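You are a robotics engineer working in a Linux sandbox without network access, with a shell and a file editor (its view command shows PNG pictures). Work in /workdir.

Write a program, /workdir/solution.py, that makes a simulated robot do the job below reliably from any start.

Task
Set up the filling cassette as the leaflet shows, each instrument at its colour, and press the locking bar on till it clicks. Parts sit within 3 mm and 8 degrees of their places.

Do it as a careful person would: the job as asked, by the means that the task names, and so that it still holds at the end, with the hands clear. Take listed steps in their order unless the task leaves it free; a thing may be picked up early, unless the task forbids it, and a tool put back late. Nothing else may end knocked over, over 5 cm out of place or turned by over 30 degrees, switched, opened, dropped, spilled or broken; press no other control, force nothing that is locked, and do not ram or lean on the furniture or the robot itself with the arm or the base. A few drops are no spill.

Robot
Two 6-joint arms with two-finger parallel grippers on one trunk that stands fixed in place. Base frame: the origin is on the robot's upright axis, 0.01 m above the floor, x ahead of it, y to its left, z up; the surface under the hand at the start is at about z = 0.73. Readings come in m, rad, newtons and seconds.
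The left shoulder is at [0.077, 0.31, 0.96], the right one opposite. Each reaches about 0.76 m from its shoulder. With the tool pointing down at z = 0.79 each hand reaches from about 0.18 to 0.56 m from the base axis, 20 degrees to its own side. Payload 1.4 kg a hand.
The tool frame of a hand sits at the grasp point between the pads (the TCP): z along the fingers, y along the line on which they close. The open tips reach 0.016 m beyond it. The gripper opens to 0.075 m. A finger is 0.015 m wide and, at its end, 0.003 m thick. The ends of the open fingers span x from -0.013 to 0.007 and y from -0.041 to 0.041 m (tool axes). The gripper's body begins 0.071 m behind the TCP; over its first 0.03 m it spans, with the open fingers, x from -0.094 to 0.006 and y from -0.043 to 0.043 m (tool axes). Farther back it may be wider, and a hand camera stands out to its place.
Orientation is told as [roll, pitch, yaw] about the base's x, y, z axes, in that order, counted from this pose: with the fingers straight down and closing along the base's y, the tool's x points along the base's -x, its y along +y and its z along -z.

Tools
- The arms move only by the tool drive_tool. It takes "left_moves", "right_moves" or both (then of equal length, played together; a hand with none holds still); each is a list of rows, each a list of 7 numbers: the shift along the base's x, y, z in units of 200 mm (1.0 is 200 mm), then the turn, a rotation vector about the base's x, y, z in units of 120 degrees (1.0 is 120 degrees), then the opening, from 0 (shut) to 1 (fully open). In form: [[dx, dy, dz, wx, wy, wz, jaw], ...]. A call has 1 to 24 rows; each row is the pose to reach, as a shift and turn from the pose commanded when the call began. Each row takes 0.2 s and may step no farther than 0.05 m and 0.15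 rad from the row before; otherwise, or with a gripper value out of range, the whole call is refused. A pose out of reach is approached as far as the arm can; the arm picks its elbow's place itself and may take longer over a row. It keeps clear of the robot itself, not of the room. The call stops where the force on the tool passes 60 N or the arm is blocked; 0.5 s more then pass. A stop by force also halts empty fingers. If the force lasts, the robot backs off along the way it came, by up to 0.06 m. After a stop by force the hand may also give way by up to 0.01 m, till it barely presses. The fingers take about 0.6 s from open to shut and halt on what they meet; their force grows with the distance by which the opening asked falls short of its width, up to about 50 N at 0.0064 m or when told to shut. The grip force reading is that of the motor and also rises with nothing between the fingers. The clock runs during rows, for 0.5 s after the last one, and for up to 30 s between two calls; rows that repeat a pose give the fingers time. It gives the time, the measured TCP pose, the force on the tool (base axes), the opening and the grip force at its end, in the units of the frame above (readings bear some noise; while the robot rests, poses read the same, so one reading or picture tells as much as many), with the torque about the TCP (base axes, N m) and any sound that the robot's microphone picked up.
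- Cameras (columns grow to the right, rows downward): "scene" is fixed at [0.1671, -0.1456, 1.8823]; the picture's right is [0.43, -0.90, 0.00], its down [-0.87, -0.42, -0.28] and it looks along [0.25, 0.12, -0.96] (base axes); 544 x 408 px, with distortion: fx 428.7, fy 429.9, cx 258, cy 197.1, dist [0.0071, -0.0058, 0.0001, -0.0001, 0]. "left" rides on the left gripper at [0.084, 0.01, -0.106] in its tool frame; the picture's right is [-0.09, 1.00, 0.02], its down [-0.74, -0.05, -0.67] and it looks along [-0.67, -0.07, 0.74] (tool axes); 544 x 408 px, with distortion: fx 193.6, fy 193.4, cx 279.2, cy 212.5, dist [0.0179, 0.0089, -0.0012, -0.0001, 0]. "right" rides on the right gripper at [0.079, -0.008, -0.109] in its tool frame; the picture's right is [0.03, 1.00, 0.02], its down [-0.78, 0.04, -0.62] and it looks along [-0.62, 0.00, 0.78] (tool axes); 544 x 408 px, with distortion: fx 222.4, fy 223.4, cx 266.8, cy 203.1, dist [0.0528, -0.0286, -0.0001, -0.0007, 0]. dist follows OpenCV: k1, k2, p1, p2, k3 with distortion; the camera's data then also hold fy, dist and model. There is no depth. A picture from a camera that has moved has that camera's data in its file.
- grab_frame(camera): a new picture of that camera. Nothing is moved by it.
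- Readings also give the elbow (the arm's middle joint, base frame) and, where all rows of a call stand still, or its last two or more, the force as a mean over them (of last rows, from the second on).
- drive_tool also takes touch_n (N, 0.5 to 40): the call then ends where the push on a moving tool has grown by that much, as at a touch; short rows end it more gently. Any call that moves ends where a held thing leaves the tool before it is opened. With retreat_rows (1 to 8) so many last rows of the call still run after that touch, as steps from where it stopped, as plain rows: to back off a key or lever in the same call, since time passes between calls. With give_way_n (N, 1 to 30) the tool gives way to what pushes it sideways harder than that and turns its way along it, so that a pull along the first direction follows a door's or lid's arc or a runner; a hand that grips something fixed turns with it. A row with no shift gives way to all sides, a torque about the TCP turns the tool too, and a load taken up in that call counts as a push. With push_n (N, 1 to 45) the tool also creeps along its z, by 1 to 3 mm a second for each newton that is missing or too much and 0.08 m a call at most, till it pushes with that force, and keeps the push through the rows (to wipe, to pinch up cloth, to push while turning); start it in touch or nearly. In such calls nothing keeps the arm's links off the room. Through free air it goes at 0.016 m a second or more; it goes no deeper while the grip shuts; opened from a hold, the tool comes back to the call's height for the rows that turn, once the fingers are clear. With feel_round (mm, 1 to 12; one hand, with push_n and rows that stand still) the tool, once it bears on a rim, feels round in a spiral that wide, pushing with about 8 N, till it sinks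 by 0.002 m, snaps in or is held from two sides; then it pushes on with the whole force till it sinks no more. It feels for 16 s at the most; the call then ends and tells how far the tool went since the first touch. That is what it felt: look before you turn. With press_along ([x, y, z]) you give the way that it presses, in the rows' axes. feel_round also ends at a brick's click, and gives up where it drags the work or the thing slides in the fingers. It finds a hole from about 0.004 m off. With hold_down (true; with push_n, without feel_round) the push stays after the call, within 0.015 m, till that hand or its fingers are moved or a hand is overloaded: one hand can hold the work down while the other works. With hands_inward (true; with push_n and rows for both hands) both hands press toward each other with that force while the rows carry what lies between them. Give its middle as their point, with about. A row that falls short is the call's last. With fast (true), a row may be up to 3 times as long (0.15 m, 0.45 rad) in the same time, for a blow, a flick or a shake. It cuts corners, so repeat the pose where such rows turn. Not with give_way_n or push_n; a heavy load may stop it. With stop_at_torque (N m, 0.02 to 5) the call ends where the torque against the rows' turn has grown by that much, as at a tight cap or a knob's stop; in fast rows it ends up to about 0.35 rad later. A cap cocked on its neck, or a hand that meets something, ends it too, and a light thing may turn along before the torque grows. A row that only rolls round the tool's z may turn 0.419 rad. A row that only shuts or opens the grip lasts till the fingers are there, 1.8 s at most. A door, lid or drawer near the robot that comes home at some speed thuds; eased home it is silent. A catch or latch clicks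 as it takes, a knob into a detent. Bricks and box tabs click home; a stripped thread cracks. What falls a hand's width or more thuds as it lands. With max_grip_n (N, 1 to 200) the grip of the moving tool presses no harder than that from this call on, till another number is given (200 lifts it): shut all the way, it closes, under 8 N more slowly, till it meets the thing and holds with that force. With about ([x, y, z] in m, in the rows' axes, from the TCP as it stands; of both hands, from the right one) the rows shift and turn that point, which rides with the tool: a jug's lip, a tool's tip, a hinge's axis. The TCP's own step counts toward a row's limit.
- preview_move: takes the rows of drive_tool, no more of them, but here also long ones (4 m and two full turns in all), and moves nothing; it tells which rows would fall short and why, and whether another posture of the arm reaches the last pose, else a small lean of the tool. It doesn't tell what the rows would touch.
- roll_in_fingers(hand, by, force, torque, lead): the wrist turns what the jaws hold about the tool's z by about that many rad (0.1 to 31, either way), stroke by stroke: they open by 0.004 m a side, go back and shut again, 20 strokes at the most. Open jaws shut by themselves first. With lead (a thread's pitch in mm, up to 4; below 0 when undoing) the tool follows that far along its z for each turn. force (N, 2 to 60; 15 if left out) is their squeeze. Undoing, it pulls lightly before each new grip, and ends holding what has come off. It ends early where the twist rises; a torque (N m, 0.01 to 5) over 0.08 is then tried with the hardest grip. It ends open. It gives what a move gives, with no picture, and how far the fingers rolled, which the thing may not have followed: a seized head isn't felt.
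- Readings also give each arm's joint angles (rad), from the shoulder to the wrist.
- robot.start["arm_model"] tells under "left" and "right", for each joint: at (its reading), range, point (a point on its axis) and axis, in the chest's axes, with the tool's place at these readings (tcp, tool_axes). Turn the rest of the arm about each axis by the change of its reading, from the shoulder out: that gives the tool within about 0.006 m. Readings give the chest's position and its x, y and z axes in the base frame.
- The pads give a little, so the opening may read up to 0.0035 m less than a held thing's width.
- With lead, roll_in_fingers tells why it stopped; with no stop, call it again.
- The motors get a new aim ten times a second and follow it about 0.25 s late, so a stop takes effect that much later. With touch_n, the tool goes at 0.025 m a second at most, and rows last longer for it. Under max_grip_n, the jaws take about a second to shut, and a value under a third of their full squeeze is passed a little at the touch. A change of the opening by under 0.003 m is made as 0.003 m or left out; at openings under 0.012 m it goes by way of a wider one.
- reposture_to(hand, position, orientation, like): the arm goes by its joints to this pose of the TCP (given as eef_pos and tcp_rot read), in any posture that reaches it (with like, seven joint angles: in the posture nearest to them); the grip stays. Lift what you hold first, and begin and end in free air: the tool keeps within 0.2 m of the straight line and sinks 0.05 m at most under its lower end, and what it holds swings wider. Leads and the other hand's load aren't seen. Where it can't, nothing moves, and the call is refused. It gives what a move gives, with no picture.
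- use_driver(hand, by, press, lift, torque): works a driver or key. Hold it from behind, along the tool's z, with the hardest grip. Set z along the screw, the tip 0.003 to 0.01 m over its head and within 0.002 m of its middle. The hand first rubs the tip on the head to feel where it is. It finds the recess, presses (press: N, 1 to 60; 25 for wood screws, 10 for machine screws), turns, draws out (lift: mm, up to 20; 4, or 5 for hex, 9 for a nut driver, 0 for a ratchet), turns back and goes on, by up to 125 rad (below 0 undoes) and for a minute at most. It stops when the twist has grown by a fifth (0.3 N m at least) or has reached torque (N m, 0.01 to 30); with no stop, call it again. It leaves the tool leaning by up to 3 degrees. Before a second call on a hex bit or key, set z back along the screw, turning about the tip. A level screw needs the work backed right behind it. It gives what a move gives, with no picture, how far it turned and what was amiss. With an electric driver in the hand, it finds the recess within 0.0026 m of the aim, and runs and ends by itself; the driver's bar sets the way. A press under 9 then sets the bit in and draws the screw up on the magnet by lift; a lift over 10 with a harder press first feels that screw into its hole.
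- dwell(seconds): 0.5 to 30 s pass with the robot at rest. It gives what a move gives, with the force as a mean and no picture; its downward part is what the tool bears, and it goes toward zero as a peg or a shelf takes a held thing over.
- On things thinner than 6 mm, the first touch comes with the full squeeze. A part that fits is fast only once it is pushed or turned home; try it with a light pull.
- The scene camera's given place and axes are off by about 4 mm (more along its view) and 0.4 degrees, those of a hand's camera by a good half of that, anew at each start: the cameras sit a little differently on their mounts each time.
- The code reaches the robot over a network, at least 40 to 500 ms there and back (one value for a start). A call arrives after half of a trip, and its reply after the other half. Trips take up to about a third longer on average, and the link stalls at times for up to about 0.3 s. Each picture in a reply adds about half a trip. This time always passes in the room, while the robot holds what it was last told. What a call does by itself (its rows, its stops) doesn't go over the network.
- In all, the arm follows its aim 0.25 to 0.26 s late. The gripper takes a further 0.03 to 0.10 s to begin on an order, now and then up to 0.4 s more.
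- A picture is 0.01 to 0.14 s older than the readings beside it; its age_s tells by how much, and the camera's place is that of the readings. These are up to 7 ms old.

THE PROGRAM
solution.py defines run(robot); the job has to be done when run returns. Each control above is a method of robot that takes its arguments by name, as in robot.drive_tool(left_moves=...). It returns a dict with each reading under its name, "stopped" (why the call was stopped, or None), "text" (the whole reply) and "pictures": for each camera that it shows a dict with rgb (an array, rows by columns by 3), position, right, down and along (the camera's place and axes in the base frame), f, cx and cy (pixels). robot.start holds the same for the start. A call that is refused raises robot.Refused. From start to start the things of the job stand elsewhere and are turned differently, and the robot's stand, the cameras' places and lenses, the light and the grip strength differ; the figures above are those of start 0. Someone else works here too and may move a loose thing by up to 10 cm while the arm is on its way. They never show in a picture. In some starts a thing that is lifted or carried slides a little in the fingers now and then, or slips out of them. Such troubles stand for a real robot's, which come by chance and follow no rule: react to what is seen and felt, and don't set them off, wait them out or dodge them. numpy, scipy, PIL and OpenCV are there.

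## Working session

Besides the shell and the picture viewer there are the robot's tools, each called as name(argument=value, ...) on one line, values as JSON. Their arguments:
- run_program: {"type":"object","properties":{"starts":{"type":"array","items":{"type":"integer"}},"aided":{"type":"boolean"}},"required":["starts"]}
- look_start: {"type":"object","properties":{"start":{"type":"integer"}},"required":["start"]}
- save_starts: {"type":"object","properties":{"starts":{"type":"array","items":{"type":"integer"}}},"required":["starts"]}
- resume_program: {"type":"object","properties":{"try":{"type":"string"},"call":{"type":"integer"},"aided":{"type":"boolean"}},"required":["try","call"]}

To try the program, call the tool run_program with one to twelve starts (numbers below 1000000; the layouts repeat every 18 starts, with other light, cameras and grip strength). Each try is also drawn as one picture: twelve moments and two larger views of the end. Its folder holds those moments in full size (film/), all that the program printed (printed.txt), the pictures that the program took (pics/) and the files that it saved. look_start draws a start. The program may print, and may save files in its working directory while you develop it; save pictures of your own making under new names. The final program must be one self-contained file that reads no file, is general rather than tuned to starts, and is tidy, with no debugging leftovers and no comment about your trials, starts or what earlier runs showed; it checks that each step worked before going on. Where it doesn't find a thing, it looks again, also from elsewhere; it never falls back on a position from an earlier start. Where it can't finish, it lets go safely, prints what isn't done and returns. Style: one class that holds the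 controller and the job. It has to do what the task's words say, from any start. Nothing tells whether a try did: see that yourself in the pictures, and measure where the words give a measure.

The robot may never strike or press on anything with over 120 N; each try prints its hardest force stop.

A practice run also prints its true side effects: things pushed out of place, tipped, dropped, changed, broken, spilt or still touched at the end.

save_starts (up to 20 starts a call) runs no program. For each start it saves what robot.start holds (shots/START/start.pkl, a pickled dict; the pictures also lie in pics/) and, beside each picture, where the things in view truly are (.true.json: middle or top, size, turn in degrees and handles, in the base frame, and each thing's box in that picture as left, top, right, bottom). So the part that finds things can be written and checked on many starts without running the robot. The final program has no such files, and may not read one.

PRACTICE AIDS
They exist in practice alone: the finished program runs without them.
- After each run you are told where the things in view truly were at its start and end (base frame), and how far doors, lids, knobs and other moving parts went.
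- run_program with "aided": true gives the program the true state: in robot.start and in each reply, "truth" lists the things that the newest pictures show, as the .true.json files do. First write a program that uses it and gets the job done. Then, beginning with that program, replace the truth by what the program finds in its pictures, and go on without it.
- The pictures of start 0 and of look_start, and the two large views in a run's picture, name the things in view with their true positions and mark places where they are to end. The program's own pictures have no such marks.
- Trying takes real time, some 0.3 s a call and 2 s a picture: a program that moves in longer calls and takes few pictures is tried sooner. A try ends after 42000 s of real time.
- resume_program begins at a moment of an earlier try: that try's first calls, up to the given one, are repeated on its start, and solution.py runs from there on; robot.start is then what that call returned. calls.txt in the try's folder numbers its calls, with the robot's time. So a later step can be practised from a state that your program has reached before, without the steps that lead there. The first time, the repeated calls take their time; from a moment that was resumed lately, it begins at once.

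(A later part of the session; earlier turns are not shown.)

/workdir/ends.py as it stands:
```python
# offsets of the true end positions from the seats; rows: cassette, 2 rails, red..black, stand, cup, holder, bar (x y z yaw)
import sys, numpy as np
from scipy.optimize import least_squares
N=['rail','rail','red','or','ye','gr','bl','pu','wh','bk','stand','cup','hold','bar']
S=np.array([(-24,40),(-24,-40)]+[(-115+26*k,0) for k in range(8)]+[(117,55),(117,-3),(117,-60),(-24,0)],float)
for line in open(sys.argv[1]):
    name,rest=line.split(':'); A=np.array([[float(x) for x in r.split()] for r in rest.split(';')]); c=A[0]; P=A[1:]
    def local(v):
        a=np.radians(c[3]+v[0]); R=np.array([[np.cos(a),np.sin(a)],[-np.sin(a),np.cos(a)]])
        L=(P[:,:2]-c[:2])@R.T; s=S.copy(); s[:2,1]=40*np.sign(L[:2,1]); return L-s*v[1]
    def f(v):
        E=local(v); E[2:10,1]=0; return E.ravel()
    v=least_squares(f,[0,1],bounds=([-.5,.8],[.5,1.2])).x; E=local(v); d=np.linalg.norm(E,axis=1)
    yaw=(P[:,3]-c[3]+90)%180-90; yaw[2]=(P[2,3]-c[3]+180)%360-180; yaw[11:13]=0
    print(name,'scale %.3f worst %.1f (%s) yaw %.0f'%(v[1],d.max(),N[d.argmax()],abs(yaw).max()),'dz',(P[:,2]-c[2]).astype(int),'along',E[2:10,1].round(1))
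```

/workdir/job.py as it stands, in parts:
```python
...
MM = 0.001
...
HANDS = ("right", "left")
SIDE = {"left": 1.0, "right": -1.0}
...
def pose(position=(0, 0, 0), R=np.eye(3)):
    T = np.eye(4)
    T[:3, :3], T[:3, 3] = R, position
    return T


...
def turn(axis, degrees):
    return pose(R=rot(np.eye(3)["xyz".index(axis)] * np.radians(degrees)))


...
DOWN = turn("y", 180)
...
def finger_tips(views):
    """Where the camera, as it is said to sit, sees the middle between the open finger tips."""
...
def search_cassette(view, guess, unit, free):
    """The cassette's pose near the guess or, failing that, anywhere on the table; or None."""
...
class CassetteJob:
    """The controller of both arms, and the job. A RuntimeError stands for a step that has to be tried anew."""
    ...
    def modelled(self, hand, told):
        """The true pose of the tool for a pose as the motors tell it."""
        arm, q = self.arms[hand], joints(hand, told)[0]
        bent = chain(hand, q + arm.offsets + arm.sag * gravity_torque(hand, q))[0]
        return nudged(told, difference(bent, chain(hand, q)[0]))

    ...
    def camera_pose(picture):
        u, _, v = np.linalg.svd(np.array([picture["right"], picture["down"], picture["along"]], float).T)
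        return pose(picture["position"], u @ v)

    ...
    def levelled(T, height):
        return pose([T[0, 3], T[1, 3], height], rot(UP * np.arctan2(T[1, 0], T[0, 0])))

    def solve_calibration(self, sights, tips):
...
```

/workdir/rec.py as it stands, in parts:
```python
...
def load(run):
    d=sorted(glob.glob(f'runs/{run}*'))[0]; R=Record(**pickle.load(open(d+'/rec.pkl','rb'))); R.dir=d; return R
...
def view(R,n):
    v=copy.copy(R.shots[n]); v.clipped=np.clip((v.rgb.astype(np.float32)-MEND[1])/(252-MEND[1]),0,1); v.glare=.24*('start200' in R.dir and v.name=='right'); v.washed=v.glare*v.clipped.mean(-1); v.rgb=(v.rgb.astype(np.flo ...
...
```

run_program(starts=[301,302,303,304,305,306,307,308,309,310,311,312])

```text
start 301: the program ran to its end; ended at 1070 s after 684 calls; force stops 0; side effects: none; picture: runs/054_start301/film.png
truly, at the start (base frame, m): filling cassette middle [0.456, -0.171, 0.75], turned -96.0 degrees; silicone rail middle [0.369, -0.463, 0.748], turned 81.0 degrees; silicone rail middle [0.42, -0.495, 0.748], turned 93.0 degrees; red mirror middle [0.459, 0.107, 0.753], turned -89.0 degrees; orange explorer middle [0.457, 0.195, 0.753], turned -89.0 degrees; yellow pocket probe middle [0.461, 0.049, 0.753], turned -89.0 degrees; green excavator middle [0.456, 0.253, 0.753], turned -89.0 degrees; blue plugger middle [0.458, 0.166, 0.753], turned -89.0 degrees; purple burnisher middle [0.46, 0.078, 0.753], turned -89.0 degrees; white liner applicator middle [0.456, 0.224, 0.753], turned -89.0 degrees; black composite paddle middle [0.459, 0.136, 0.753], turned -89.0 degrees; red bur stand middle [0.503, -0.401, 0.757], turned 92.0 degrees; liner cup middle [0.533, -0.474, 0.752], turned -78.0 degrees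; pellet holder middle [0.51, -0.536, 0.756], turned -170.0 degrees; locking bar middle [0.469, -0.476, 0.748], turned 97.0 degrees; cream fittings tray middle [0.442, -0.482, 0.738], turned -89.0 degrees
truly, at the end (base frame, m): filling cassette middle [0.456, -0.171, 0.75], turned -96.0 degrees; silicone rail middle [0.419, -0.142, 0.748], turned 84.0 degrees; silicone rail middle [0.5, -0.151, 0.748], turned 84.0 degrees; red mirror middle [0.47, -0.055, 0.753], turned -96.0 degrees; orange explorer middle [0.467, -0.081, 0.753], turned -96.0 degrees; yellow pocket probe middle [0.464, -0.107, 0.753], turned -97.0 degrees; green excavator middle [0.46, -0.133, 0.753], turned -96.0 degrees; blue plugger middle [0.457, -0.159, 0.753], turned -96.0 degrees; purple burnisher middle [0.455, -0.185, 0.753], turned -96.0 degrees; white liner applicator middle [0.453, -0.212, 0.753], turned -96.0 degrees; black composite paddle middle [0.449, -0.238, 0.753], turned -96.0 degrees; red bur stand middle [0.499, -0.295, 0.757], turned -96.0 degrees; liner cup middle [0.44, -0.289, 0.752], turned -8.0 degrees; pellet holder middle [0.383, -0.281, 0.756], turned -100.0 degrees; locking bar middle [0.459, -0.147, 0.769], turned 84.0 degrees; cream fittings tray middle [0.442, -0.482, 0.738], turned -89.0 degrees
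The cassette is set up, and the locking bar has clicked.

start 302: the program ran to its end; ended at 931 s after 536 calls; force stops 0; side effects: none; picture: runs/054_start302/film.png
truly, at the start (base frame, m): filling cassette middle [0.439, -0.115, 0.754], turned -84.0 degrees; silicone rail middle [0.39, -0.447, 0.752], turned -102.0 degrees; silicone rail middle [0.43, -0.435, 0.752], turned 77.0 degrees; red mirror middle [0.412, 0.15, 0.757], turned -82.0 degrees; orange explorer middle [0.4, 0.238, 0.757], turned -82.0 degrees; yellow pocket probe middle [0.421, 0.092, 0.757], turned -82.0 degrees; green excavator middle [0.404, 0.209, 0.757], turned 98.0 degrees; blue plugger middle [0.392, 0.296, 0.757], turned 98.0 degrees; purple burnisher middle [0.416, 0.121, 0.757], turned -82.0 degrees; white liner applicator middle [0.408, 0.179, 0.757], turned -82.0 degrees; black composite paddle middle [0.396, 0.267, 0.757], turned -82.0 degrees; red bur stand middle [0.529, -0.378, 0.761], turned 101.0 degrees; liner cup middle [0.524, -0.444, 0.756], turned 173.0 degrees; pellet holder middle [0.501, -0.53, 0.76], turned 8.0 degrees; locking bar middle [0.469, -0.452, 0.752], turned 80.0 degrees; grey drying tray middle [0.406, 0.194, 0.749], turned -82.0 degrees
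truly, at the end (base frame, m): filling cassette middle [0.439, -0.115, 0.754], turned -84.0 degrees; silicone rail middle [0.396, -0.095, 0.752], turned -84.0 degrees; silicone rail middle [0.477, -0.086, 0.752], turned 96.0 degrees; red mirror middle [0.426, 0.001, 0.757], turned -84.0 degrees; orange explorer middle [0.43, -0.024, 0.757], turned -83.0 degrees; yellow pocket probe middle [0.433, -0.051, 0.757], turned -83.0 degrees; green excavator middle [0.435, -0.077, 0.757], turned 97.0 degrees; blue plugger middle [0.437, -0.104, 0.757], turned 96.0 degrees; purple burnisher middle [0.44, -0.13, 0.757], turned -83.0 degrees; white liner applicator middle [0.444, -0.156, 0.757], turned -84.0 degrees; black composite paddle middle [0.447, -0.183, 0.757], turned -83.0 degrees; red bur stand middle [0.507, -0.227, 0.761], turned -84.0 degrees; liner cup middle [0.449, -0.233, 0.756], turned -104.0 degrees; pellet holder middle [0.392, -0.24, 0.76], turned 96.0 degrees; locking bar middle [0.437, -0.09, 0.773], turned 96.0 degrees; cream fittings tray middle [0.453, -0.449, 0.741], turned -100.0 degrees
The cassette is set up, and the locking bar has clicked.

start 303: the program ran to its end; ended at 777 s after 462 calls; force stops 0; side effects: none; picture: runs/054_start303/film.png
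truly, at the start (base frame, m): filling cassette middle [0.448, -0.131, 0.76], turned -98.0 degrees; silicone rail middle [0.361, -0.411, 0.759], turned 86.0 degrees; silicone rail middle [0.396, -0.449, 0.759], turned 90.0 degrees; red mirror middle [0.481, 0.109, 0.763], turned -96.0 degrees; orange explorer middle [0.491, 0.194, 0.763], turned -96.0 degrees; yellow pocket probe middle [0.475, 0.052, 0.763], turned -96.0 degrees; green excavator middle [0.497, 0.251, 0.763], turned -96.0 degrees; blue plugger middle [0.488, 0.166, 0.763], turned -96.0 degrees; purple burnisher middle [0.478, 0.081, 0.763], turned -96.0 degrees; white liner applicator middle [0.494, 0.222, 0.763], turned -96.0 degrees; black composite paddle middle [0.484, 0.137, 0.763], turned -96.0 degrees; red bur stand middle [0.517, -0.388, 0.768], turned -65.0 degrees; liner cup middle [0.516, -0.45, 0.763], turned -172.0 degrees; pellet holder middle [0.499, -0.487, 0.766], turned -65.0 degrees; locking bar middle [0.449, -0.424, 0.759], turned 79.0 degrees; cream fittings tray middle [0.431, -0.438, 0.748], turned -100.0 degrees
truly, at the end (base frame, m): filling cassette middle [0.448, -0.131, 0.76], turned -98.0 degrees; silicone rail middle [0.413, -0.102, 0.758], turned 82.0 degrees; silicone rail middle [0.491, -0.113, 0.758], turned 82.0 degrees; red mirror middle [0.463, -0.018, 0.763], turned -98.0 degrees; orange explorer middle [0.462, -0.045, 0.763], turned -98.0 degrees; yellow pocket probe middle [0.458, -0.07, 0.763], turned -98.0 degrees; green excavator middle [0.454, -0.095, 0.763], turned -98.0 degrees; blue plugger middle [0.45, -0.12, 0.763], turned -98.0 degrees; purple burnisher middle [0.447, -0.146, 0.763], turned -98.0 degrees; white liner applicator middle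 [0.443, -0.171, 0.763], turned -98.0 degrees; black composite paddle middle [0.439, -0.196, 0.763], turned -98.0 degrees; red bur stand middle [0.485, -0.253, 0.767], turned 81.0 degrees; liner cup middle [0.429, -0.244, 0.762], turned -106.0 degrees; pellet holder middle [0.374, -0.236, 0.766], turned 16.0 degrees; locking bar middle [0.452, -0.108, 0.779], turned 82.0 degrees; cream fittings tray middle [0.431, -0.438, 0.748], turned -100.0 degrees
The cassette is set up, and the locking bar has clicked.

start 304: the program ran to its end; ended at 773 s after 476 calls; force stops 0; side effects: none; picture: runs/054_start304/film.png
truly, at the start (base frame, m): filling cassette middle [0.393, -0.106, 0.753], turned -88.0 degrees; silicone rail middle [0.305, -0.424, 0.751], turned 91.0 degrees; silicone rail middle [0.347, -0.399, 0.751], turned 93.0 degrees; red mirror middle [0.378, 0.154, 0.756], turned -91.0 degrees; orange explorer middle [0.382, 0.275, 0.756], turned 89.0 degrees; yellow pocket probe middle [0.377, 0.093, 0.756], turned -91.0 degrees; green excavator middle [0.382, 0.306, 0.756], turned -91.0 degrees; blue plugger middle [0.38, 0.215, 0.756], turned -91.0 degrees; purple burnisher middle [0.378, 0.123, 0.756], turned -91.0 degrees; white liner applicator middle [0.381, 0.246, 0.756], turned 89.0 degrees; black composite paddle middle [0.379, 0.184, 0.756], turned -91.0 degrees; red bur stand middle [0.441, -0.352, 0.76], turned 92.0 degrees; liner cup middle [0.458, -0.422, 0.755], turned -148.0 degrees; pellet holder middle [0.448, -0.476, 0.758], turned 180.0 degrees; locking bar middle [0.396, -0.433, 0.751], turned 94.0 degrees; cream fittings tray middle [0.388, -0.42, 0.739], turned -87.0 degrees
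truly, at the end (base frame, m): filling cassette middle [0.393, -0.106, 0.753], turned -88.0 degrees; silicone rail middle [0.35, -0.082, 0.751], turned 92.0 degrees; silicone rail middle [0.435, -0.079, 0.751], turned 92.0 degrees; red mirror middle [0.388, 0.016, 0.756], turned -88.0 degrees; orange explorer middle [0.389, -0.012, 0.756], turned 92.0 degrees; yellow pocket probe middle [0.392, -0.039, 0.756], turned -88.0 degrees; green excavator middle [0.391, -0.066, 0.756], turned -88.0 degrees; blue plugger middle [0.393, -0.093, 0.756], turned -88.0 degrees; purple burnisher middle [0.393, -0.122, 0.756], turned -88.0 degrees; white liner applicator middle [0.395, -0.149, 0.756], turned 92.0 degrees; black composite paddle middle [0.396, -0.176, 0.756], turned -88.0 degrees; red bur stand middle [0.455, -0.227, 0.761], turned -88.0 degrees; liner cup middle [0.394, -0.23, 0.755], turned -73.0 degrees; pellet holder middle [0.334, -0.231, 0.759], turned -116.0 degrees; locking bar middle [0.392, -0.081, 0.773], turned 92.0 degrees; cream fittings tray middle [0.388, -0.42, 0.739], turned -87.0 degrees
The cassette is set up, and the locking bar has clicked.

start 305: the program ran to its end; ended at 1035 s after 579 calls; force stops 0; side effects: none; picture: runs/054_start305/film.png
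truly, at the start (base frame, m): filling cassette middle [0.468, -0.118, 0.768], turned -85.0 degrees; silicone rail middle [0.429, -0.41, 0.767], turned 102.0 degrees; silicone rail middle [0.478, -0.425, 0.767], turned 93.0 degrees; red mirror middle [0.449, 0.17, 0.772], turned -95.0 degrees; orange explorer middle [0.457, 0.259, 0.772], turned -95.0 degrees; yellow pocket probe middle [0.445, 0.109, 0.772], turned -95.0 degrees; green excavator middle [0.462, 0.319, 0.772], turned -95.0 degrees; blue plugger middle [0.455, 0.229, 0.772], turned -95.0 degrees; purple burnisher middle [0.46, 0.288, 0.772], turned 85.0 degrees; white liner applicator middle [0.447, 0.14, 0.772], turned 85.0 degrees; black composite paddle middle [0.452, 0.199, 0.772], turned -95.0 degrees; red bur stand middle [0.559, -0.34, 0.776], turned 87.0 degrees; liner cup middle [0.574, -0.389, 0.771], turned -20.0 degrees; pellet holder middle [0.56, -0.496, 0.774], turned -76.0 degrees; locking bar middle [0.509, -0.414, 0.767], turned 96.0 degrees; cream fittings tray middle [0.494, -0.415, 0.756], turned -84.0 degrees
truly, at the end (base frame, m): filling cassette middle [0.468, -0.117, 0.768], turned -85.0 degrees; silicone rail middle [0.425, -0.096, 0.766], turned 95.0 degrees; silicone rail middle [0.507, -0.089, 0.766], turned 95.0 degrees; red mirror middle [0.458, 0.001, 0.771], turned -86.0 degrees; orange explorer middle [0.461, -0.026, 0.771], turned -85.0 degrees; yellow pocket probe middle [0.464, -0.052, 0.771], turned -85.0 degrees; green excavator middle [0.466, -0.079, 0.771], turned -86.0 degrees; blue plugger middle [0.468, -0.106, 0.771], turned -86.0 degrees; purple burnisher middle [0.469, -0.133, 0.771], turned 94.0 degrees; white liner applicator middle [0.473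, -0.159, 0.771], turned 95.0 degrees; black composite paddle middle [0.474, -0.187, 0.771], turned -86.0 degrees; red bur stand middle [0.535, -0.233, 0.776], turned 95.0 degrees; liner cup middle [0.475, -0.238, 0.771], turned 48.0 degrees; pellet holder middle [0.416, -0.243, 0.774], turned -9.0 degrees; locking bar middle [0.466, -0.093, 0.788], turned 94.0 degrees; cream fittings tray middle [0.494, -0.415, 0.756], turned -84.0 degrees
The cassette is set up, and the locking bar has clicked.

start 306: the program ran to its end; ended at 1081 s after 574 calls; force stops 0; side effects: none; picture: runs/054_start306/film.png
truly, at the start (base frame, m): filling cassette middle [0.468, -0.162, 0.749], turned 98.0 degrees; silicone rail middle [0.468, -0.479, 0.747], turned 89.0 degrees; silicone rail middle [0.501, -0.474, 0.747], turned 93.0 degrees; red mirror middle [0.487, 0.116, 0.752], turned -84.0 degrees; orange explorer middle [0.478, 0.206, 0.752], turned -84.0 degrees; yellow pocket probe middle [0.494, 0.056, 0.752], turned -84.0 degrees; green excavator middle [0.471, 0.266, 0.752], turned -84.0 degrees; blue plugger middle [0.481, 0.176, 0.752], turned -84.0 degrees; purple burnisher middle [0.49, 0.086, 0.752], turned -84.0 degrees; white liner applicator middle [0.475, 0.235, 0.752], turned -84.0 degrees; black composite paddle middle [0.484, 0.145, 0.752], turned -84.0 degrees; red bur stand middle [0.608, -0.372, 0.756], turned 10.0 degrees; liner cup middle [0.587, -0.458, 0.751], turned -168.0 degrees; pellet holder middle [0.626, -0.559, 0.754], turned -9.0 degrees; locking bar middle [0.546, -0.482, 0.747], turned 99.0 degrees; cream fittings tray middle [0.531, -0.473, 0.736], turned -87.0 degrees
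truly, at the end (base frame, m): filling cassette middle [0.468, -0.162, 0.749], turned 98.0 degrees; silicone rail middle [0.512, -0.181, 0.747], turned 98.0 degrees; silicone rail middle [0.43, -0.192, 0.747], turned 98.0 degrees; red mirror middle [0.485, -0.279, 0.752], turned 98.0 degrees; orange explorer middle [0.481, -0.253, 0.752], turned -82.0 degrees; yellow pocket probe middle [0.478, -0.226, 0.752], turned -82.0 degrees; green excavator middle [0.472, -0.2, 0.752], turned -82.0 degrees; blue plugger middle [0.469, -0.172, 0.752], turned -82.0 degrees; purple burnisher middle [0.465, -0.146, 0.752], turned -82.0 degrees; white liner applicator middle [0.463, -0.12, 0.752], turned -82.0 degrees; black composite paddle middle [0.459, -0.093, 0.752], turned -82.0 degrees; red bur stand middle [0.395, -0.049, 0.756], turned 98.0 degrees; liner cup middle [0.455, -0.041, 0.751], turned -71.0 degrees; pellet holder middle [0.514, -0.034, 0.755], turned 71.0 degrees; locking bar middle [0.471, -0.186, 0.768], turned 98.0 degrees; cream fittings tray middle [0.531, -0.473, 0.736], turned -87.0 degrees
The cassette is set up, and the locking bar has clicked.

start 307: the program ran to its end; ended at 763 s after 433 calls; force stops 0; side effects: none; picture: runs/054_start307/film.png
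truly, at the start (base frame, m): filling cassette middle [0.45, 0.002, 0.751], turned -86.0 degrees; silicone rail middle [0.385, -0.34, 0.749], turned 97.0 degrees; silicone rail middle [0.416, -0.331, 0.749], turned -79.0 degrees; red mirror middle [0.427, 0.271, 0.754], turned -79.0 degrees; orange explorer middle [0.41, 0.362, 0.754], turned -79.0 degrees; yellow pocket probe middle [0.439, 0.211, 0.754], turned -79.0 degrees; green excavator middle [0.399, 0.421, 0.754], turned -79.0 degrees; blue plugger middle [0.416, 0.332, 0.754], turned -79.0 degrees; purple burnisher middle [0.433, 0.241, 0.754], turned -79.0 degrees; white liner applicator middle [0.405, 0.391, 0.754], turned -79.0 degrees; black composite paddle middle [0.422, 0.301, 0.754], turned -79.0 degrees; red bur stand middle [0.515, -0.25, 0.758], turned 154.0 degrees; liner cup middle [0.506, -0.304, 0.753], turned 144.0 degrees; pellet holder middle [0.529, -0.395, 0.756], turned 120.0 degrees; locking bar middle [0.471, -0.321, 0.749], turned 95.0 degrees; grey drying tray middle [0.419, 0.316, 0.746], turned -79.0 degrees
truly, at the end (base frame, m): filling cassette middle [0.451, 0.002, 0.751], turned -86.0 degrees; silicone rail middle [0.406, 0.025, 0.749], turned 94.0 degrees; silicone rail middle [0.491, 0.031, 0.749], turned -86.0 degrees; red mirror middle [0.442, 0.124, 0.754], turned -86.0 degrees; orange explorer middle [0.443, 0.096, 0.754], turned -86.0 degrees; yellow pocket probe middle [0.445, 0.069, 0.754], turned -86.0 degrees; green excavator middle [0.447, 0.041, 0.754], turned -86.0 degrees; blue plugger middle [0.45, 0.015, 0.754], turned -86.0 degrees; purple burnisher middle [0.452, -0.013, 0.754], turned -86.0 degrees; white liner applicator middle [0.454, -0.041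, 0.754], turned -86.0 degrees; black composite paddle middle [0.454, -0.068, 0.754], turned -86.0 degrees; red bur stand middle [0.518, -0.116, 0.758], turned -86.0 degrees; liner cup middle [0.457, -0.121, 0.753], turned -151.0 degrees; pellet holder middle [0.397, -0.125, 0.757], turned -175.0 degrees; locking bar middle [0.449, 0.027, 0.771], turned 94.0 degrees; grey drying tray middle [0.419, 0.316, 0.746], turned -79.0 degrees
The cassette is set up, and the locking bar has clicked.

start 308: the program ran to its end; ended at 732 s after 431 calls; force stops 0; side effects: none; picture: runs/054_start308/film.png
truly, at the start (base frame, m): filling cassette middle [0.469, 0.002, 0.753], turned -81.0 degrees; silicone rail middle [0.466, -0.325, 0.752], turned 108.0 degrees; silicone rail middle [0.507, -0.329, 0.752], turned 116.0 degrees; red mirror middle [0.457, 0.268, 0.756], turned -103.0 degrees; orange explorer middle [0.475, 0.347, 0.756], turned -103.0 degrees; yellow pocket probe middle [0.446, 0.216, 0.756], turned -103.0 degrees; green excavator middle [0.487, 0.399, 0.756], turned -103.0 degrees; blue plugger middle [0.469, 0.32, 0.756], turned -103.0 degrees; purple burnisher middle [0.452, 0.242, 0.756], turned -103.0 degrees; white liner applicator middle [0.481, 0.372, 0.756], turned -103.0 degrees; black composite paddle middle [0.463, 0.293, 0.756], turned -103.0 degrees; red bur stand middle [0.563, -0.217, 0.761], turned -148.0 degrees; liner cup middle [0.566, -0.284, 0.756], turned 128.0 degrees; pellet holder middle [0.605, -0.368, 0.759], turned -99.0 degrees; locking bar middle [0.535, -0.305, 0.752], turned 111.0 degrees; grey drying tray middle [0.466, 0.307, 0.749], turned -103.0 degrees
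truly, at the end (base frame, m): filling cassette middle [0.469, 0.002, 0.753], turned -80.0 degrees; silicone rail middle [0.429, 0.018, 0.752], turned 100.0 degrees; silicone rail middle [0.502, 0.03, 0.752], turned 100.0 degrees; red mirror middle [0.452, 0.107, 0.756], turned -81.0 degrees; orange explorer middle [0.456, 0.083, 0.756], turned -80.0 degrees; yellow pocket probe middle [0.46, 0.059, 0.756], turned -81.0 degrees; green excavator middle [0.463, 0.036, 0.756], turned -81.0 degrees; blue plugger middle [0.468, 0.012, 0.756], turned -81.0 degrees; purple burnisher middle [0.471, -0.013, 0.756], turned -81.0 degrees; white liner applicator middle [0.474, -0.036, 0.756], turned -81.0 degrees; black composite paddle middle [0.48, -0.06, 0.756], turned -81.0 degrees; red bur stand middle [0.538, -0.096, 0.76], turned -80.0 degrees; liner cup middle [0.485, -0.105, 0.755], turned -148.0 degrees; pellet holder middle [0.433, -0.114, 0.759], turned -19.0 degrees; locking bar middle [0.465, 0.024, 0.771], turned 99.0 degrees; cream fittings tray middle [0.52, -0.311, 0.742], turned -69.0 degrees
The cassette is set up, and the locking bar has clicked.

start 309: the program ran to its end; ended at 873 s after 516 calls; force stops 0; side effects: none; picture: runs/054_start309/film.png
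truly, at the start (base frame, m): filling cassette middle [0.394, -0.124, 0.752], turned -91.0 degrees; silicone rail middle [0.289, -0.443, 0.75], turned 96.0 degrees; silicone rail middle [0.339, -0.434, 0.75], turned 101.0 degrees; red mirror middle [0.373, 0.153, 0.755], turned -84.0 degrees; orange explorer middle [0.363, 0.245, 0.755], turned -84.0 degrees; yellow pocket probe middle [0.38, 0.094, 0.755], turned -84.0 degrees; green excavator middle [0.357, 0.305, 0.755], turned -84.0 degrees; blue plugger middle [0.367, 0.215, 0.755], turned -84.0 degrees; purple burnisher middle [0.377, 0.124, 0.755], turned -84.0 degrees; white liner applicator middle [0.36, 0.275, 0.755], turned -84.0 degrees; black composite paddle middle [0.37, 0.184, 0.755], turned -84.0 degrees; red bur stand middle [0.438, -0.378, 0.76], turned 85.0 degrees; liner cup middle [0.429, -0.441, 0.754], turned 169.0 degrees; pellet holder middle [0.423, -0.504, 0.758], turned -104.0 degrees; locking bar middle [0.385, -0.449, 0.75], turned 92.0 degrees; cream fittings tray middle [0.371, -0.445, 0.739], turned -86.0 degrees
truly, at the end (base frame, m): filling cassette middle [0.394, -0.124, 0.752], turned -91.0 degrees; silicone rail middle [0.437, -0.099, 0.75], turned 89.0 degrees; silicone rail middle [0.352, -0.098, 0.75], turned 89.0 degrees; red mirror middle [0.396, -0.002, 0.755], turned -91.0 degrees; orange explorer middle [0.396, -0.03, 0.755], turned -91.0 degrees; yellow pocket probe middle [0.396, -0.058, 0.755], turned -91.0 degrees; green excavator middle [0.395, -0.085, 0.755], turned -91.0 degrees; blue plugger middle [0.394, -0.112, 0.755], turned -91.0 degrees; purple burnisher middle [0.393, -0.14, 0.755], turned -91.0 degrees; white liner applicator middle [0.394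, -0.167, 0.755], turned -91.0 degrees; black composite paddle middle [0.393, -0.195, 0.755], turned -91.0 degrees; red bur stand middle [0.449, -0.248, 0.76], turned -91.0 degrees; liner cup middle [0.388, -0.247, 0.754], turned -118.0 degrees; pellet holder middle [0.328, -0.245, 0.758], turned -31.0 degrees; locking bar middle [0.394, -0.099, 0.772], turned 89.0 degrees; cream fittings tray middle [0.371, -0.445, 0.739], turned -86.0 degrees
The cassette is set up, and the locking bar has clicked.

start 310: the program ran to its end; ended at 802 s after 486 calls; force stops 0; side effects: none; picture: runs/054_start310/film.png
truly, at the start (base frame, m): filling cassette middle [0.505, -0.053, 0.76], turned -94.0 degrees; silicone rail middle [0.497, -0.378, 0.759], turned 106.0 degrees; silicone rail middle [0.534, -0.392, 0.759], turned -76.0 degrees; red mirror middle [0.51, 0.2, 0.763], turned -98.0 degrees; orange explorer middle [0.522, 0.283, 0.763], turned -98.0 degrees; yellow pocket probe middle [0.503, 0.145, 0.763], turned -98.0 degrees; green excavator middle [0.529, 0.337, 0.763], turned -98.0 degrees; blue plugger middle [0.518, 0.255, 0.763], turned -98.0 degrees; purple burnisher middle [0.514, 0.227, 0.763], turned 82.0 degrees; white liner applicator middle [0.526, 0.31, 0.763], turned -98.0 degrees; black composite paddle middle [0.507, 0.172, 0.763], turned 82.0 degrees; red bur stand middle [0.589, -0.282, 0.768], turned 37.0 degrees; liner cup middle [0.612, -0.35, 0.763], turned -16.0 degrees; pellet holder middle [0.66, -0.398, 0.766], turned -108.0 degrees; locking bar middle [0.574, -0.369, 0.759], turned 109.0 degrees; cream fittings tray middle [0.563, -0.367, 0.749], turned -73.0 degrees
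truly, at the end (base frame, m): filling cassette middle [0.505, -0.053, 0.76], turned -94.0 degrees; silicone rail middle [0.469, -0.027, 0.759], turned 86.0 degrees; silicone rail middle [0.545, -0.032, 0.759], turned -94.0 degrees; red mirror middle [0.511, 0.058, 0.763], turned -94.0 degrees; orange explorer middle [0.51, 0.034, 0.763], turned -94.0 degrees; yellow pocket probe middle [0.509, 0.008, 0.763], turned -94.0 degrees; green excavator middle [0.508, -0.017, 0.763], turned -94.0 degrees; blue plugger middle [0.507, -0.042, 0.763], turned -94.0 degrees; purple burnisher middle [0.504, -0.067, 0.763], turned 86.0 degrees; white liner applicator middle [0.502, -0.092, 0.763], turned -94.0 degrees; black composite paddle middle [0.501, -0.117, 0.763], turned 86.0 degrees; red bur stand middle [0.551, -0.168, 0.767], turned 87.0 degrees; liner cup middle [0.495, -0.165, 0.763], turned 41.0 degrees; pellet holder middle [0.44, -0.162, 0.766], turned -51.0 degrees; locking bar middle [0.507, -0.03, 0.779], turned 86.0 degrees; cream fittings tray middle [0.563, -0.367, 0.749], turned -73.0 degrees
The cassette is set up, and the locking bar has clicked.

start 311: the program ran to its end; ended at 1014 s after 567 calls; force stops 0; side effects: none; picture: runs/054_start311/film.png
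truly, at the start (base frame, m): filling cassette middle [0.414, 0.006, 0.761], turned -87.0 degrees; silicone rail middle [0.347, -0.31, 0.759], turned 95.0 degrees; silicone rail middle [0.394, -0.318, 0.759], turned -80.0 degrees; red mirror middle [0.45, 0.264, 0.765], turned -89.0 degrees; orange explorer middle [0.448, 0.354, 0.765], turned -89.0 degrees; yellow pocket probe middle [0.452, 0.204, 0.765], turned -89.0 degrees; green excavator middle [0.447, 0.413, 0.765], turned -89.0 degrees; blue plugger middle [0.451, 0.234, 0.765], turned -89.0 degrees; purple burnisher middle [0.449, 0.324, 0.765], turned -89.0 degrees; white liner applicator middle [0.448, 0.383, 0.765], turned -89.0 degrees; black composite paddle middle [0.45, 0.293, 0.765], turned -89.0 degrees; red bur stand middle [0.513, -0.244, 0.769], turned -58.0 degrees; liner cup middle [0.516, -0.322, 0.763], turned 93.0 degrees; pellet holder middle [0.534, -0.367, 0.767], turned 61.0 degrees; locking bar middle [0.465, -0.305, 0.757], turned 92.0 degrees; cream fittings tray middle [0.445, -0.309, 0.748], turned -84.0 degrees
truly, at the end (base frame, m): filling cassette middle [0.414, 0.006, 0.761], turned -87.0 degrees; silicone rail middle [0.371, 0.029, 0.759], turned 93.0 degrees; silicone rail middle [0.454, 0.034, 0.759], turned -87.0 degrees; red mirror middle [0.408, 0.125, 0.764], turned -87.0 degrees; orange explorer middle [0.409, 0.099, 0.764], turned -87.0 degrees; yellow pocket probe middle [0.41, 0.072, 0.764], turned -87.0 degrees; green excavator middle [0.412, 0.045, 0.764], turned -87.0 degrees; blue plugger middle [0.414, 0.019, 0.764], turned -87.0 degrees; purple burnisher middle [0.414, -0.008, 0.764], turned -87.0 degrees; white liner applicator middle [0.416, -0.036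, 0.764], turned -87.0 degrees; black composite paddle middle [0.417, -0.062, 0.765], turned -87.0 degrees; red bur stand middle [0.476, -0.111, 0.769], turned 93.0 degrees; liner cup middle [0.417, -0.115, 0.764], turned 156.0 degrees; pellet holder middle [0.358, -0.118, 0.767], turned 122.0 degrees; locking bar middle [0.412, 0.031, 0.781], turned 93.0 degrees; cream fittings tray middle [0.445, -0.308, 0.748], turned -84.0 degrees
The cassette is set up, and the locking bar has clicked.

start 312: the program ran to its end; ended at 805 s after 523 calls; force stops 0; side effects: none; picture: runs/054_start312/film.png
truly, at the start (base frame, m): filling cassette middle [0.527, -0.026, 0.761], turned -83.0 degrees; silicone rail middle [0.463, -0.393, 0.759], turned 100.0 degrees; silicone rail middle [0.494, -0.381, 0.759], turned 98.0 degrees; red mirror middle [0.499, 0.244, 0.764], turned -92.0 degrees; orange explorer middle [0.504, 0.335, 0.764], turned -92.0 degrees; yellow pocket probe middle [0.498, 0.184, 0.764], turned -92.0 degrees; green excavator middle [0.506, 0.395, 0.764], turned -92.0 degrees; blue plugger middle [0.503, 0.305, 0.764], turned -92.0 degrees; purple burnisher middle [0.505, 0.364, 0.764], turned 88.0 degrees; white liner applicator middle [0.499, 0.214, 0.764], turned 88.0 degrees; black composite paddle middle [0.501, 0.274, 0.764], turned -92.0 degrees; red bur stand middle [0.582, -0.289, 0.768], turned 151.0 degrees; liner cup middle [0.591, -0.36, 0.763], turned -59.0 degrees; pellet holder middle [0.616, -0.434, 0.767], turned 88.0 degrees; locking bar middle [0.54, -0.352, 0.759], turned 103.0 degrees; cream fittings tray middle [0.525, -0.366, 0.748], turned -73.0 degrees
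truly, at the end (base frame, m): filling cassette middle [0.476, -0.055, 0.761], turned -84.0 degrees; silicone rail middle [0.432, -0.034, 0.759], turned 96.0 degrees; silicone rail middle [0.515, -0.025, 0.759], turned 96.0 degrees; red mirror middle [0.463, 0.065, 0.764], turned -83.0 degrees; orange explorer middle [0.467, 0.038, 0.764], turned -83.0 degrees; yellow pocket probe middle [0.469, 0.011, 0.764], turned -83.0 degrees; green excavator middle [0.473, -0.016, 0.764], turned -84.0 degrees; blue plugger middle [0.476, -0.042, 0.764], turned -83.0 degrees; purple burnisher middle [0.477, -0.07, 0.764], turned 97.0 degrees; white liner applicator middle [0.481, -0.097, 0.764], turned 97.0 degrees; black composite paddle middle [0.484, -0.124, 0.764], turned -83.0 degrees; red bur stand middle [0.547, -0.169, 0.768], turned -84.0 degrees; liner cup middle [0.487, -0.176, 0.763], turned 8.0 degrees; pellet holder middle [0.428, -0.182, 0.767], turned 154.0 degrees; locking bar middle [0.473, -0.03, 0.78], turned 96.0 degrees; cream fittings tray middle [0.525, -0.366, 0.748], turned -73.0 degrees
The cassette is set up, and the locking bar has clicked.
```

```bash
cd /workdir && cat > e54.txt <<'E'
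301: 456 -171 750 -96;419 -142 748 84;500 -151 748 84;470 -55 753 -96;467 -81 753 -96;464 -107 753 -97;460 -133 753 -96;457 -159 753 -96;455 -185 753 -96;453 -212 753 -96;449 -238 753 -96;499 -295 757 -96;440 -289 752 -8;383 -281 756 -100;459 -147 769 84
302: 439 -115 754 -84;396 -95 752 -84;477 -86 752 96;426 1 757 -84;430 -24 757 -83;433 -51 757 -83;435 -77 757 97;437 -104 757 96;440 -130 757 -83;444 -156 757 -84;447 -183 757 -83;507 -227 761 -84;449 -233 756 -104;392 -240 760 96;437 -90 773 96
303: 448 -131 760 -98;413 -102 758 82;491 -113 758 82;463 -18 763 -98;462 -45 763 -98;458 -70 763 -98;454 -95 763 -98;450 -120 763 -98;447 -146 763 -98;443 -171 763 -98;439 -196 763 -98;485 -253 767 81;429 -244 762 -106;374 -236 766 16;452 -108 779 82
304: 393 -106 753 -88;350 -82 751 92;435 -79 751 92;388 16 756 -88;389 -12 756 92;392 -39 756 -88;391 -66 756 -88;393 -93 756 -88;393 -122 756 -88;395 -149 756 92;396 -176 756 -88;455 -227 761 -88;394 -230 755 -73;334 -231 759 -116;392 -81 773 92
305: 468 -117 768 -85;425 -96 766 95;507 -89 766 95;458 1 771 -86;461 -26 771 -85;464 -52 771 -85;466 -79 771 -86;468 -106 771 -86;469 -133 771 94;473 -159 771 95;474 -187 771 -86;535 -233 776 95;475 -238 771 48;416 -243 774 -9;466 -93 788 94
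306: 468 -162 749 98;512 -181 747 98;430 -192 747 98;485 -279 752 98;481 -253 752 -82;478 -226 752 -82;472 -200 752 -82;469 -172 752 -82;465 -146 752 -82;463 -120 752 -82;459 -93 752 -82;395 -49 756 98;455 -41 751 -71;514 -34 755 71;471 -186 768 98
307: 451 2 751 -86;406 25 749 94;491 31 749 -86;442 124 754 -86;443 96 754 -86;445 69 754 -86;447 41 754 -86;450 15 754 -86;452 -13 754 -86;454 -41 754 -86;454 -68 754 -86;518 -116 758 -86;457 -121 753 -151;397 -125 757 -175;449 27 771 94
308: 469 2 753 -80;429 18 752 100;502 30 752 100;452 107 756 -81;456 83 756 -80;460 59 756 -81;463 36 756 -81;468 12 756 -81;471 -13 756 -81;474 -36 756 -81;480 -60 756 -81;538 -96 760 -80;485 -105 755 -148;433 -114 759 -19;465 24 771 99
309: 394 -124 752 -91;437 -99 750 89;352 -98 750 89;396 -2 755 -91;396 -30 755 -91;396 -58 755 -91;395 -85 755 -91;394 -112 755 -91;393 -140 755 -91;394 -167 755 -91;393 -195 755 -91;449 -248 760 -91;388 -247 754 -118;328 -245 758 -31;394 -99 772 89
310: 505 -53 760 -94;469 -27 759 86;545 -32 759 -94;511 58 763 -94;510 34 763 -94;509 8 763 -94;508 -17 763 -94;507 -42 763 -94;504 -67 763 86;502 -92 763 -94;501 -117 763 86;551 -168 767 87;495 -165 763 41;440 -162 766 -51;507 -30 779 86
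311: 414 6 761 -87;371 29 759 93;454 34 759 -87;408 125 764 -87;409 99 764 -87;410 72 764 -87;412 45 764 -87;414 19 764 -87;414 -8 764 -87;416 -36 764 -87;417 -62 765 -87;476 -111 769 93;417 -115 764 156;358 -118 767 122;412 31 781 93
312: 476 -55 761 -84;432 -34 759 96;515 -25 759 96;463 65 764 -83;467 38 764 -83;469 11 764 -83;473 -16 764 -84;476 -42 764 -83;477 -70 764 97;481 -97 764 97;484 -124 764 -83;547 -169 768 -84;487 -176 763 8;428 -182 767 154;473 -30 780 96
E
python3 ends.py e54.txt | cut -c1-95; sed -n '1,2p;50,53p' runs/054_start312/calls.txt | cut -c1-200; for d in runs/054_*; do echo $d $(grep -ciE "left the tool|stopped|thud" $d/calls.txt); done; grep -iE "left the tool|stopped|thud" runs/054_*/calls.txt | cut -c1-220
```

```text
301 scale 1.014 worst 1.6 (wh) yaw 1 dz [-2 -2  3  3  3  3  3  3  3  3  7  2  6 19] along [ 1.2
302 scale 1.017 worst 1.4 (or) yaw 1 dz [-2 -2  3  3  3  3  3  3  3  3  7  2  6 19] along [-0.2
303 scale 0.983 worst 1.6 (or) yaw 1 dz [-2 -2  3  3  3  3  3  3  3  3  7  2  6 19] along [-1.2
304 scale 1.056 worst 1.4 (bl) yaw 0 dz [-2 -2  3  3  3  3  3  3  3  3  8  2  6 20] along [-0.9
305 scale 1.034 worst 1.5 (wh) yaw 1 dz [-2 -2  3  3  3  3  3  3  3  3  8  3  6 20] along [-0.1
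306 scale 1.035 worst 1.7 (red) yaw 0 dz [-2 -2  3  3  3  3  3  3  3  3  7  2  6 19] along [-1.
307 scale 1.055 worst 2.3 (bk) yaw 0 dz [-2 -2  3  3  3  3  3  3  3  3  7  2  6 20] along [ 0.1
308 scale 0.926 worst 1.6 (wh) yaw 1 dz [-1 -1  3  3  3  3  3  3  3  3  7  2  6 18] along [ 1.3
309 scale 1.053 worst 1.2 (red) yaw 0 dz [-2 -2  3  3  3  3  3  3  3  3  8  2  6 20] along [-0.
310 scale 0.964 worst 1.4 (or) yaw 1 dz [-1 -1  3  3  3  3  3  3  3  3  7  3  6 19] along [-1. 
311 scale 1.034 worst 1.7 (bl) yaw 0 dz [-2 -2  3  3  3  3  3  3  3  4  8  3  6 20] along [ 0. 
312 scale 1.042 worst 2.1 (bl) yaw 1 dz [-2 -2  3  3  3  3  3  3  3  3  7  2  6 19] along [ 0.7
1 1.8 s drive_tool
2 6.0 s drive_tool
50 118.0 s grab_frame
51 119.2 s drive_tool
52 120.6 s drive_tool
53 122.0 s drive_tool
runs/054_start301 0
runs/054_start302 0
runs/054_start303 0
runs/054_start304 0
runs/054_start305 0
runs/054_start306 0
runs/054_start307 0
runs/054_start308 0
runs/054_start309 0
runs/054_start310 0
runs/054_start311 0
runs/054_start312 0
```

View /workdir/runs/054_start312/film.png

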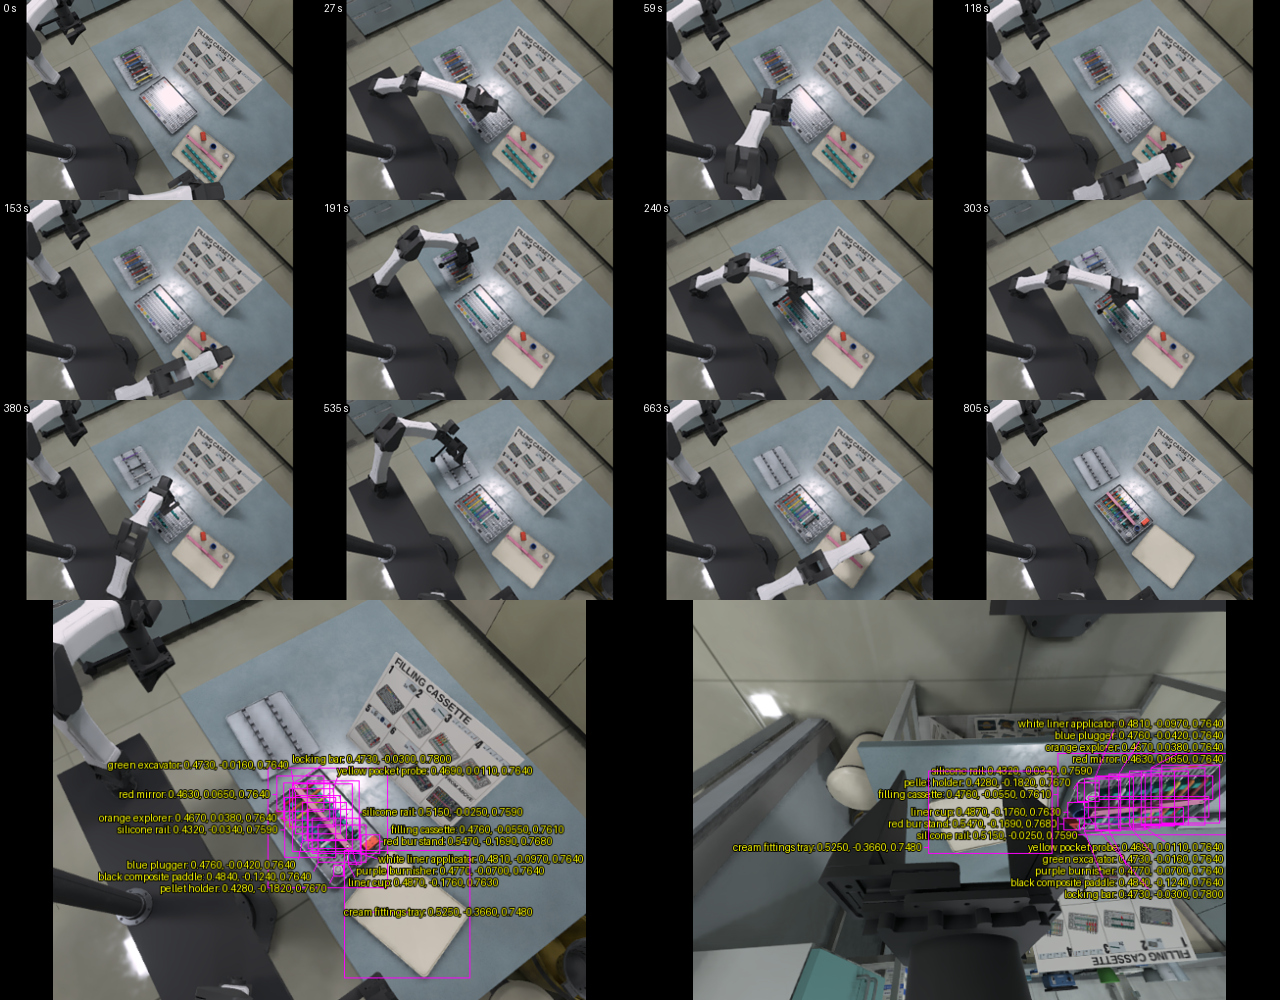

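```bash
cd /workdir && ls runs/054_start312/pics | head -12 | tr '\n' ' '; python3 - <<'E'
import glob,json,cv2,numpy as np,solution as S
np.set_printoptions(precision=0,suppress=True)
T=S.pose([.5,-.04,.755])@S.turn('z',-83)
for f in sorted(glob.glob('runs/054_start312/pics/*.png'))[:12]:
    p=json.load(open(f[:-4]+'.json')); rgb=cv2.imread(f)[...,::-1].astype(np.float32)
    if 'scene' in f: continue
    fx=p.get('f',p.get('fx')); K=np.array([[fx,0,p['cx']],[0,p.get('fy',fx),p['cy']],[0,0,1]])
    v=S.Record(name='x',K=K,dist=np.array(p['dist']),maps={},camera=S.CassetteJob.camera_pose(p),free=np.ones(rgb.shape[:2],np.float32),rgb=rgb,glare=0,washed=np.zeros(rgb.shape[:2],np.float32))
    F=S.search_cassette(v,T,.00104,v.free); print(f[-14:],None if F is None else F[:3,3]*1e3,'camera z %.2f'%p['position'][2])
ims=[cv2.imread(f) for f in sorted(glob.glob('runs/054_start312/film/*.png'))[:2]]
cv2.imwrite('v/a.png',np.hstack(ims))
E
head -8 runs/054_start312/calls.txt | tr '\n' ';'
```

```text
000_left.json 000_left.png 000_right.json 000_right.png 000_scene.json 000_scene.png 004_left.json 004_left.png 006_left.json 006_left.png 009_left.json 009_left.png s/000_left.png [505. -25. 738.] camera z 1.11
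/000_right.png None camera z 1.07
s/004_left.png [528. -34. 755.] camera z 0.99
s/006_left.png [525. -37. 754.] camera z 0.90
s/009_left.png [475. -59. 750.] camera z 0.98
s/011_left.png [477. -61. 755.] camera z 0.90
s/014_left.png [481. -60. 752.] camera z 0.90
s/016_left.png [481. -64. 758.] camera z 0.94
s/019_left.png [479. -65. 755.] camera z 0.98
s/021_left.png [481. -62. 751.] camera z 0.96
/027_right.png [484. -48. 756.] camera z 0.99
1 1.8 s drive_tool;2 6.0 s drive_tool;3 6.1 s grab_frame;4 9.9 s drive_tool;5 10.0 s grab_frame;6 13.7 s drive_tool;7 13.7 s grab_frame;8 17.2 s drive_tool;
```

View /workdir/v/a.png

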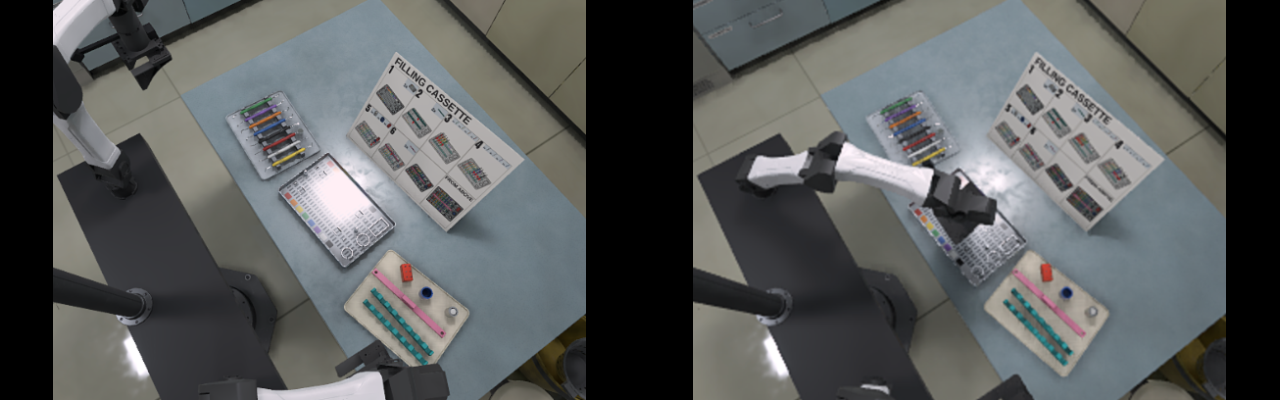

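```bash
cd /workdir && cat > x18.py <<'E'
from rec import *
import job
from multiprocessing import Pool
def sights(d):
    R=load(d[5:]); S={'left':[],'right':[]}; T=pose([0.45, -0.05, 0.745]) @ turn("z", -90)
    for n in sorted(R.shots)[:16]:
        v=view(R,n); F=search_cassette(v,T,MM,v.free)
        if F is not None: S[v.name].append((v,F)); T=F
    tips={h:finger_tips([v for v,_ in S[h]]) for h in S}
    return d[5:],{h:[(Record(told=v.told,camera=v.camera),F) for v,F in S[h]] for h in S},tips,R.arms
if __name__=='__main__':
    D=Pool(2).map(sights,sorted(glob.glob('runs/053*')+glob.glob('runs/046*')+glob.glob('runs/052_start83'))); pickle.dump(D,open('sights.pkl','wb')); print([(d[-3:],len(S['left']),len(S['right'])) for d,S,_,_ in D])
E
cat > x19.py <<'E'
import os; os.environ['OMP_NUM_THREADS']=os.environ['OPENBLAS_NUM_THREADS']='1'
from rec import *
import job
from multiprocessing import Pool
D=pickle.load(open('sights.pkl','rb')); LS=job.least_squares; last=[]
def spy(*a,**k): last[:]=[LS(*a,**k)]; return last[0]
job.least_squares=spy
def solve(i,k=0,shift=(0,0)):
    d,S,tips,arms=D[i]; j=CassetteJob.__new__(CassetteJob); j.unit=MM; j.arms=copy.deepcopy(arms); c=0; S2={}
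    for h in ('left','right'):
        S2[h]=[(v,pose([*shift,0])@F if c+m<k else F) for m,(v,F) in enumerate(S[h])]; c+=len(S[h])
    j.cassette=j.levelled(S2['right'][0][1],.745); j.solve_calibration(S2,tips); return j,last[0].cost
def probe(j): return np.array([j.modelled(h,pose([.48,y*SIDE[h],.77])@DOWN)[:3,3]-[0,0,j.table] for h in HANDS for y in (0,.35)])
def f(i):
    t=time.time(); j,c=solve(i); out='%s cost %.0f (%.0fs)'%(D[i][0][-3:],c,time.time()-t); r=np.random.default_rng(i)
    for k in ((2,5,8,12) if i%3==0 else ()):
        out+=' | k%d'%k
        for s in (.01,.03,.07):
            a=r.uniform(0,7); j2,c2=solve(i,k,s*np.array([np.cos(a),np.sin(a)])); out+=' %.0f:%.1f'%(c2,1e3*norm(probe(j2)-probe(j),axis=1).max())
    return out
if __name__=='__main__':
    print('\n'.join(Pool(2).map(f,range(len(D)),1)))
E
time python3 x18.py && time python3 x19.py
```

```text
[('102', 8, 8), ('116', 8, 8), ('121', 8, 8), ('124', 8, 8), ('126', 8, 8), ('128', 8, 8), ('130', 8, 8), ('135', 8, 8), ('136', 8, 8), ('137', 8, 8), ('138', 8, 8), ('168', 8, 8), ('t83', 8, 8), ('200', 8, 8), ('220', 8, 8), ('221', 8, 8), ('222', 8, 8), ('223', 8, 8), ('224', 8, 8), ('225', 8, 8), ('226', 8, 8), ('227', 8, 8), ('228', 8, 8), ('229', 8, 8), ('230', 8, 8)]
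102 cost 128 (1s) | k2 159:1.4 308:3.0 601:2.2 | k5 140:4.9 342:13.8 759:46.8 | k8 145:7.1 213:17.8 321:59.3 | k12 212:4.5 478:9.4 1040:12.5
116 cost 94 (1s)
121 cost 49 (1s)
124 cost 63 (1s) | k2 99:2.0 271:2.4 576:1.4 | k5 179:6.8 422:26.4 881:59.3 | k8 69:9.0 192:22.6 533:47.2 | k12 155:4.2 453:21.8 1118:4.6
126 cost 62 (1s)
128 cost 71 (1s)
130 cost 39 (1s) | k2 89:1.0 240:1.2 527:1.1 | k5 129:4.5 383:24.5 974:49.5 | k8 43:4.5 141:25.3 423:28.5 | k12 141:5.0 436:9.5 1017:5.5
135 cost 33 (1s)
136 cost 36 (1s)
137 cost 38 (1s) | k2 99:1.4 234:1.6 527:1.3 | k5 132:9.0 415:19.2 791:53.7 | k8 37:9.4 41:24.2 57:56.7 | k12 115:4.7 355:14.9 931:20.7
138 cost 149 (2s)
168 cost 57 (1s)
t83 cost 45 (1s) | k2 95:1.5 239:1.7 525:1.9 | k5 146:3.8 395:21.4 1017:33.2 | k8 62:5.1 140:23.7 82:58.9 | k12 161:3.1 440:5.2 979:12.7
200 cost 160 (1s)
220 cost 34 (1s)
221 cost 56 (1s) | k2 118:1.2 272:1.1 581:0.7 | k5 138:8.2 407:27.0 991:57.2 | k8 82:6.8 155:29.7 85:62.3 | k12 159:4.7 468:5.9 1092:4.5
222 cost 55 (1s)
223 cost 53 (1s)
224 cost 87 (1s) | k2 141:1.0 296:1.4 619:1.0 | k5 187:8.3 447:27.8 1027:65.2 | k8 93:5.9 163:25.1 124:64.0 | k12 195:3.3 454:22.4 1088:30.1
225 cost 47 (1s)
226 cost 37 (1s)
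227 cost 47 (1s) | k2 107:1.2 252:1.0 539:1.3 | k5 135:5.5 423:16.7 903:56.0 | k8 53:9.1 135:23.2 149:58.1 | k12 139:5.5 418:12.1 992:11.4
228 cost 137 (1s)
229 cost 47 (1s)
230 cost 44 (1s) | k2 103:1.1 253:1.4 557:1.3 | k5 131:7.7 402:25.6 980:63.0 | k8 43:9.0 118:27.9 413:44.3 | k12 141:9.1 438:19.0 1001:49.1
real	1m38.483s
user	2m57.404s
sys	0m4.596s

real	1m48.822s
user	3m16.148s
sys	0m0.137s
```

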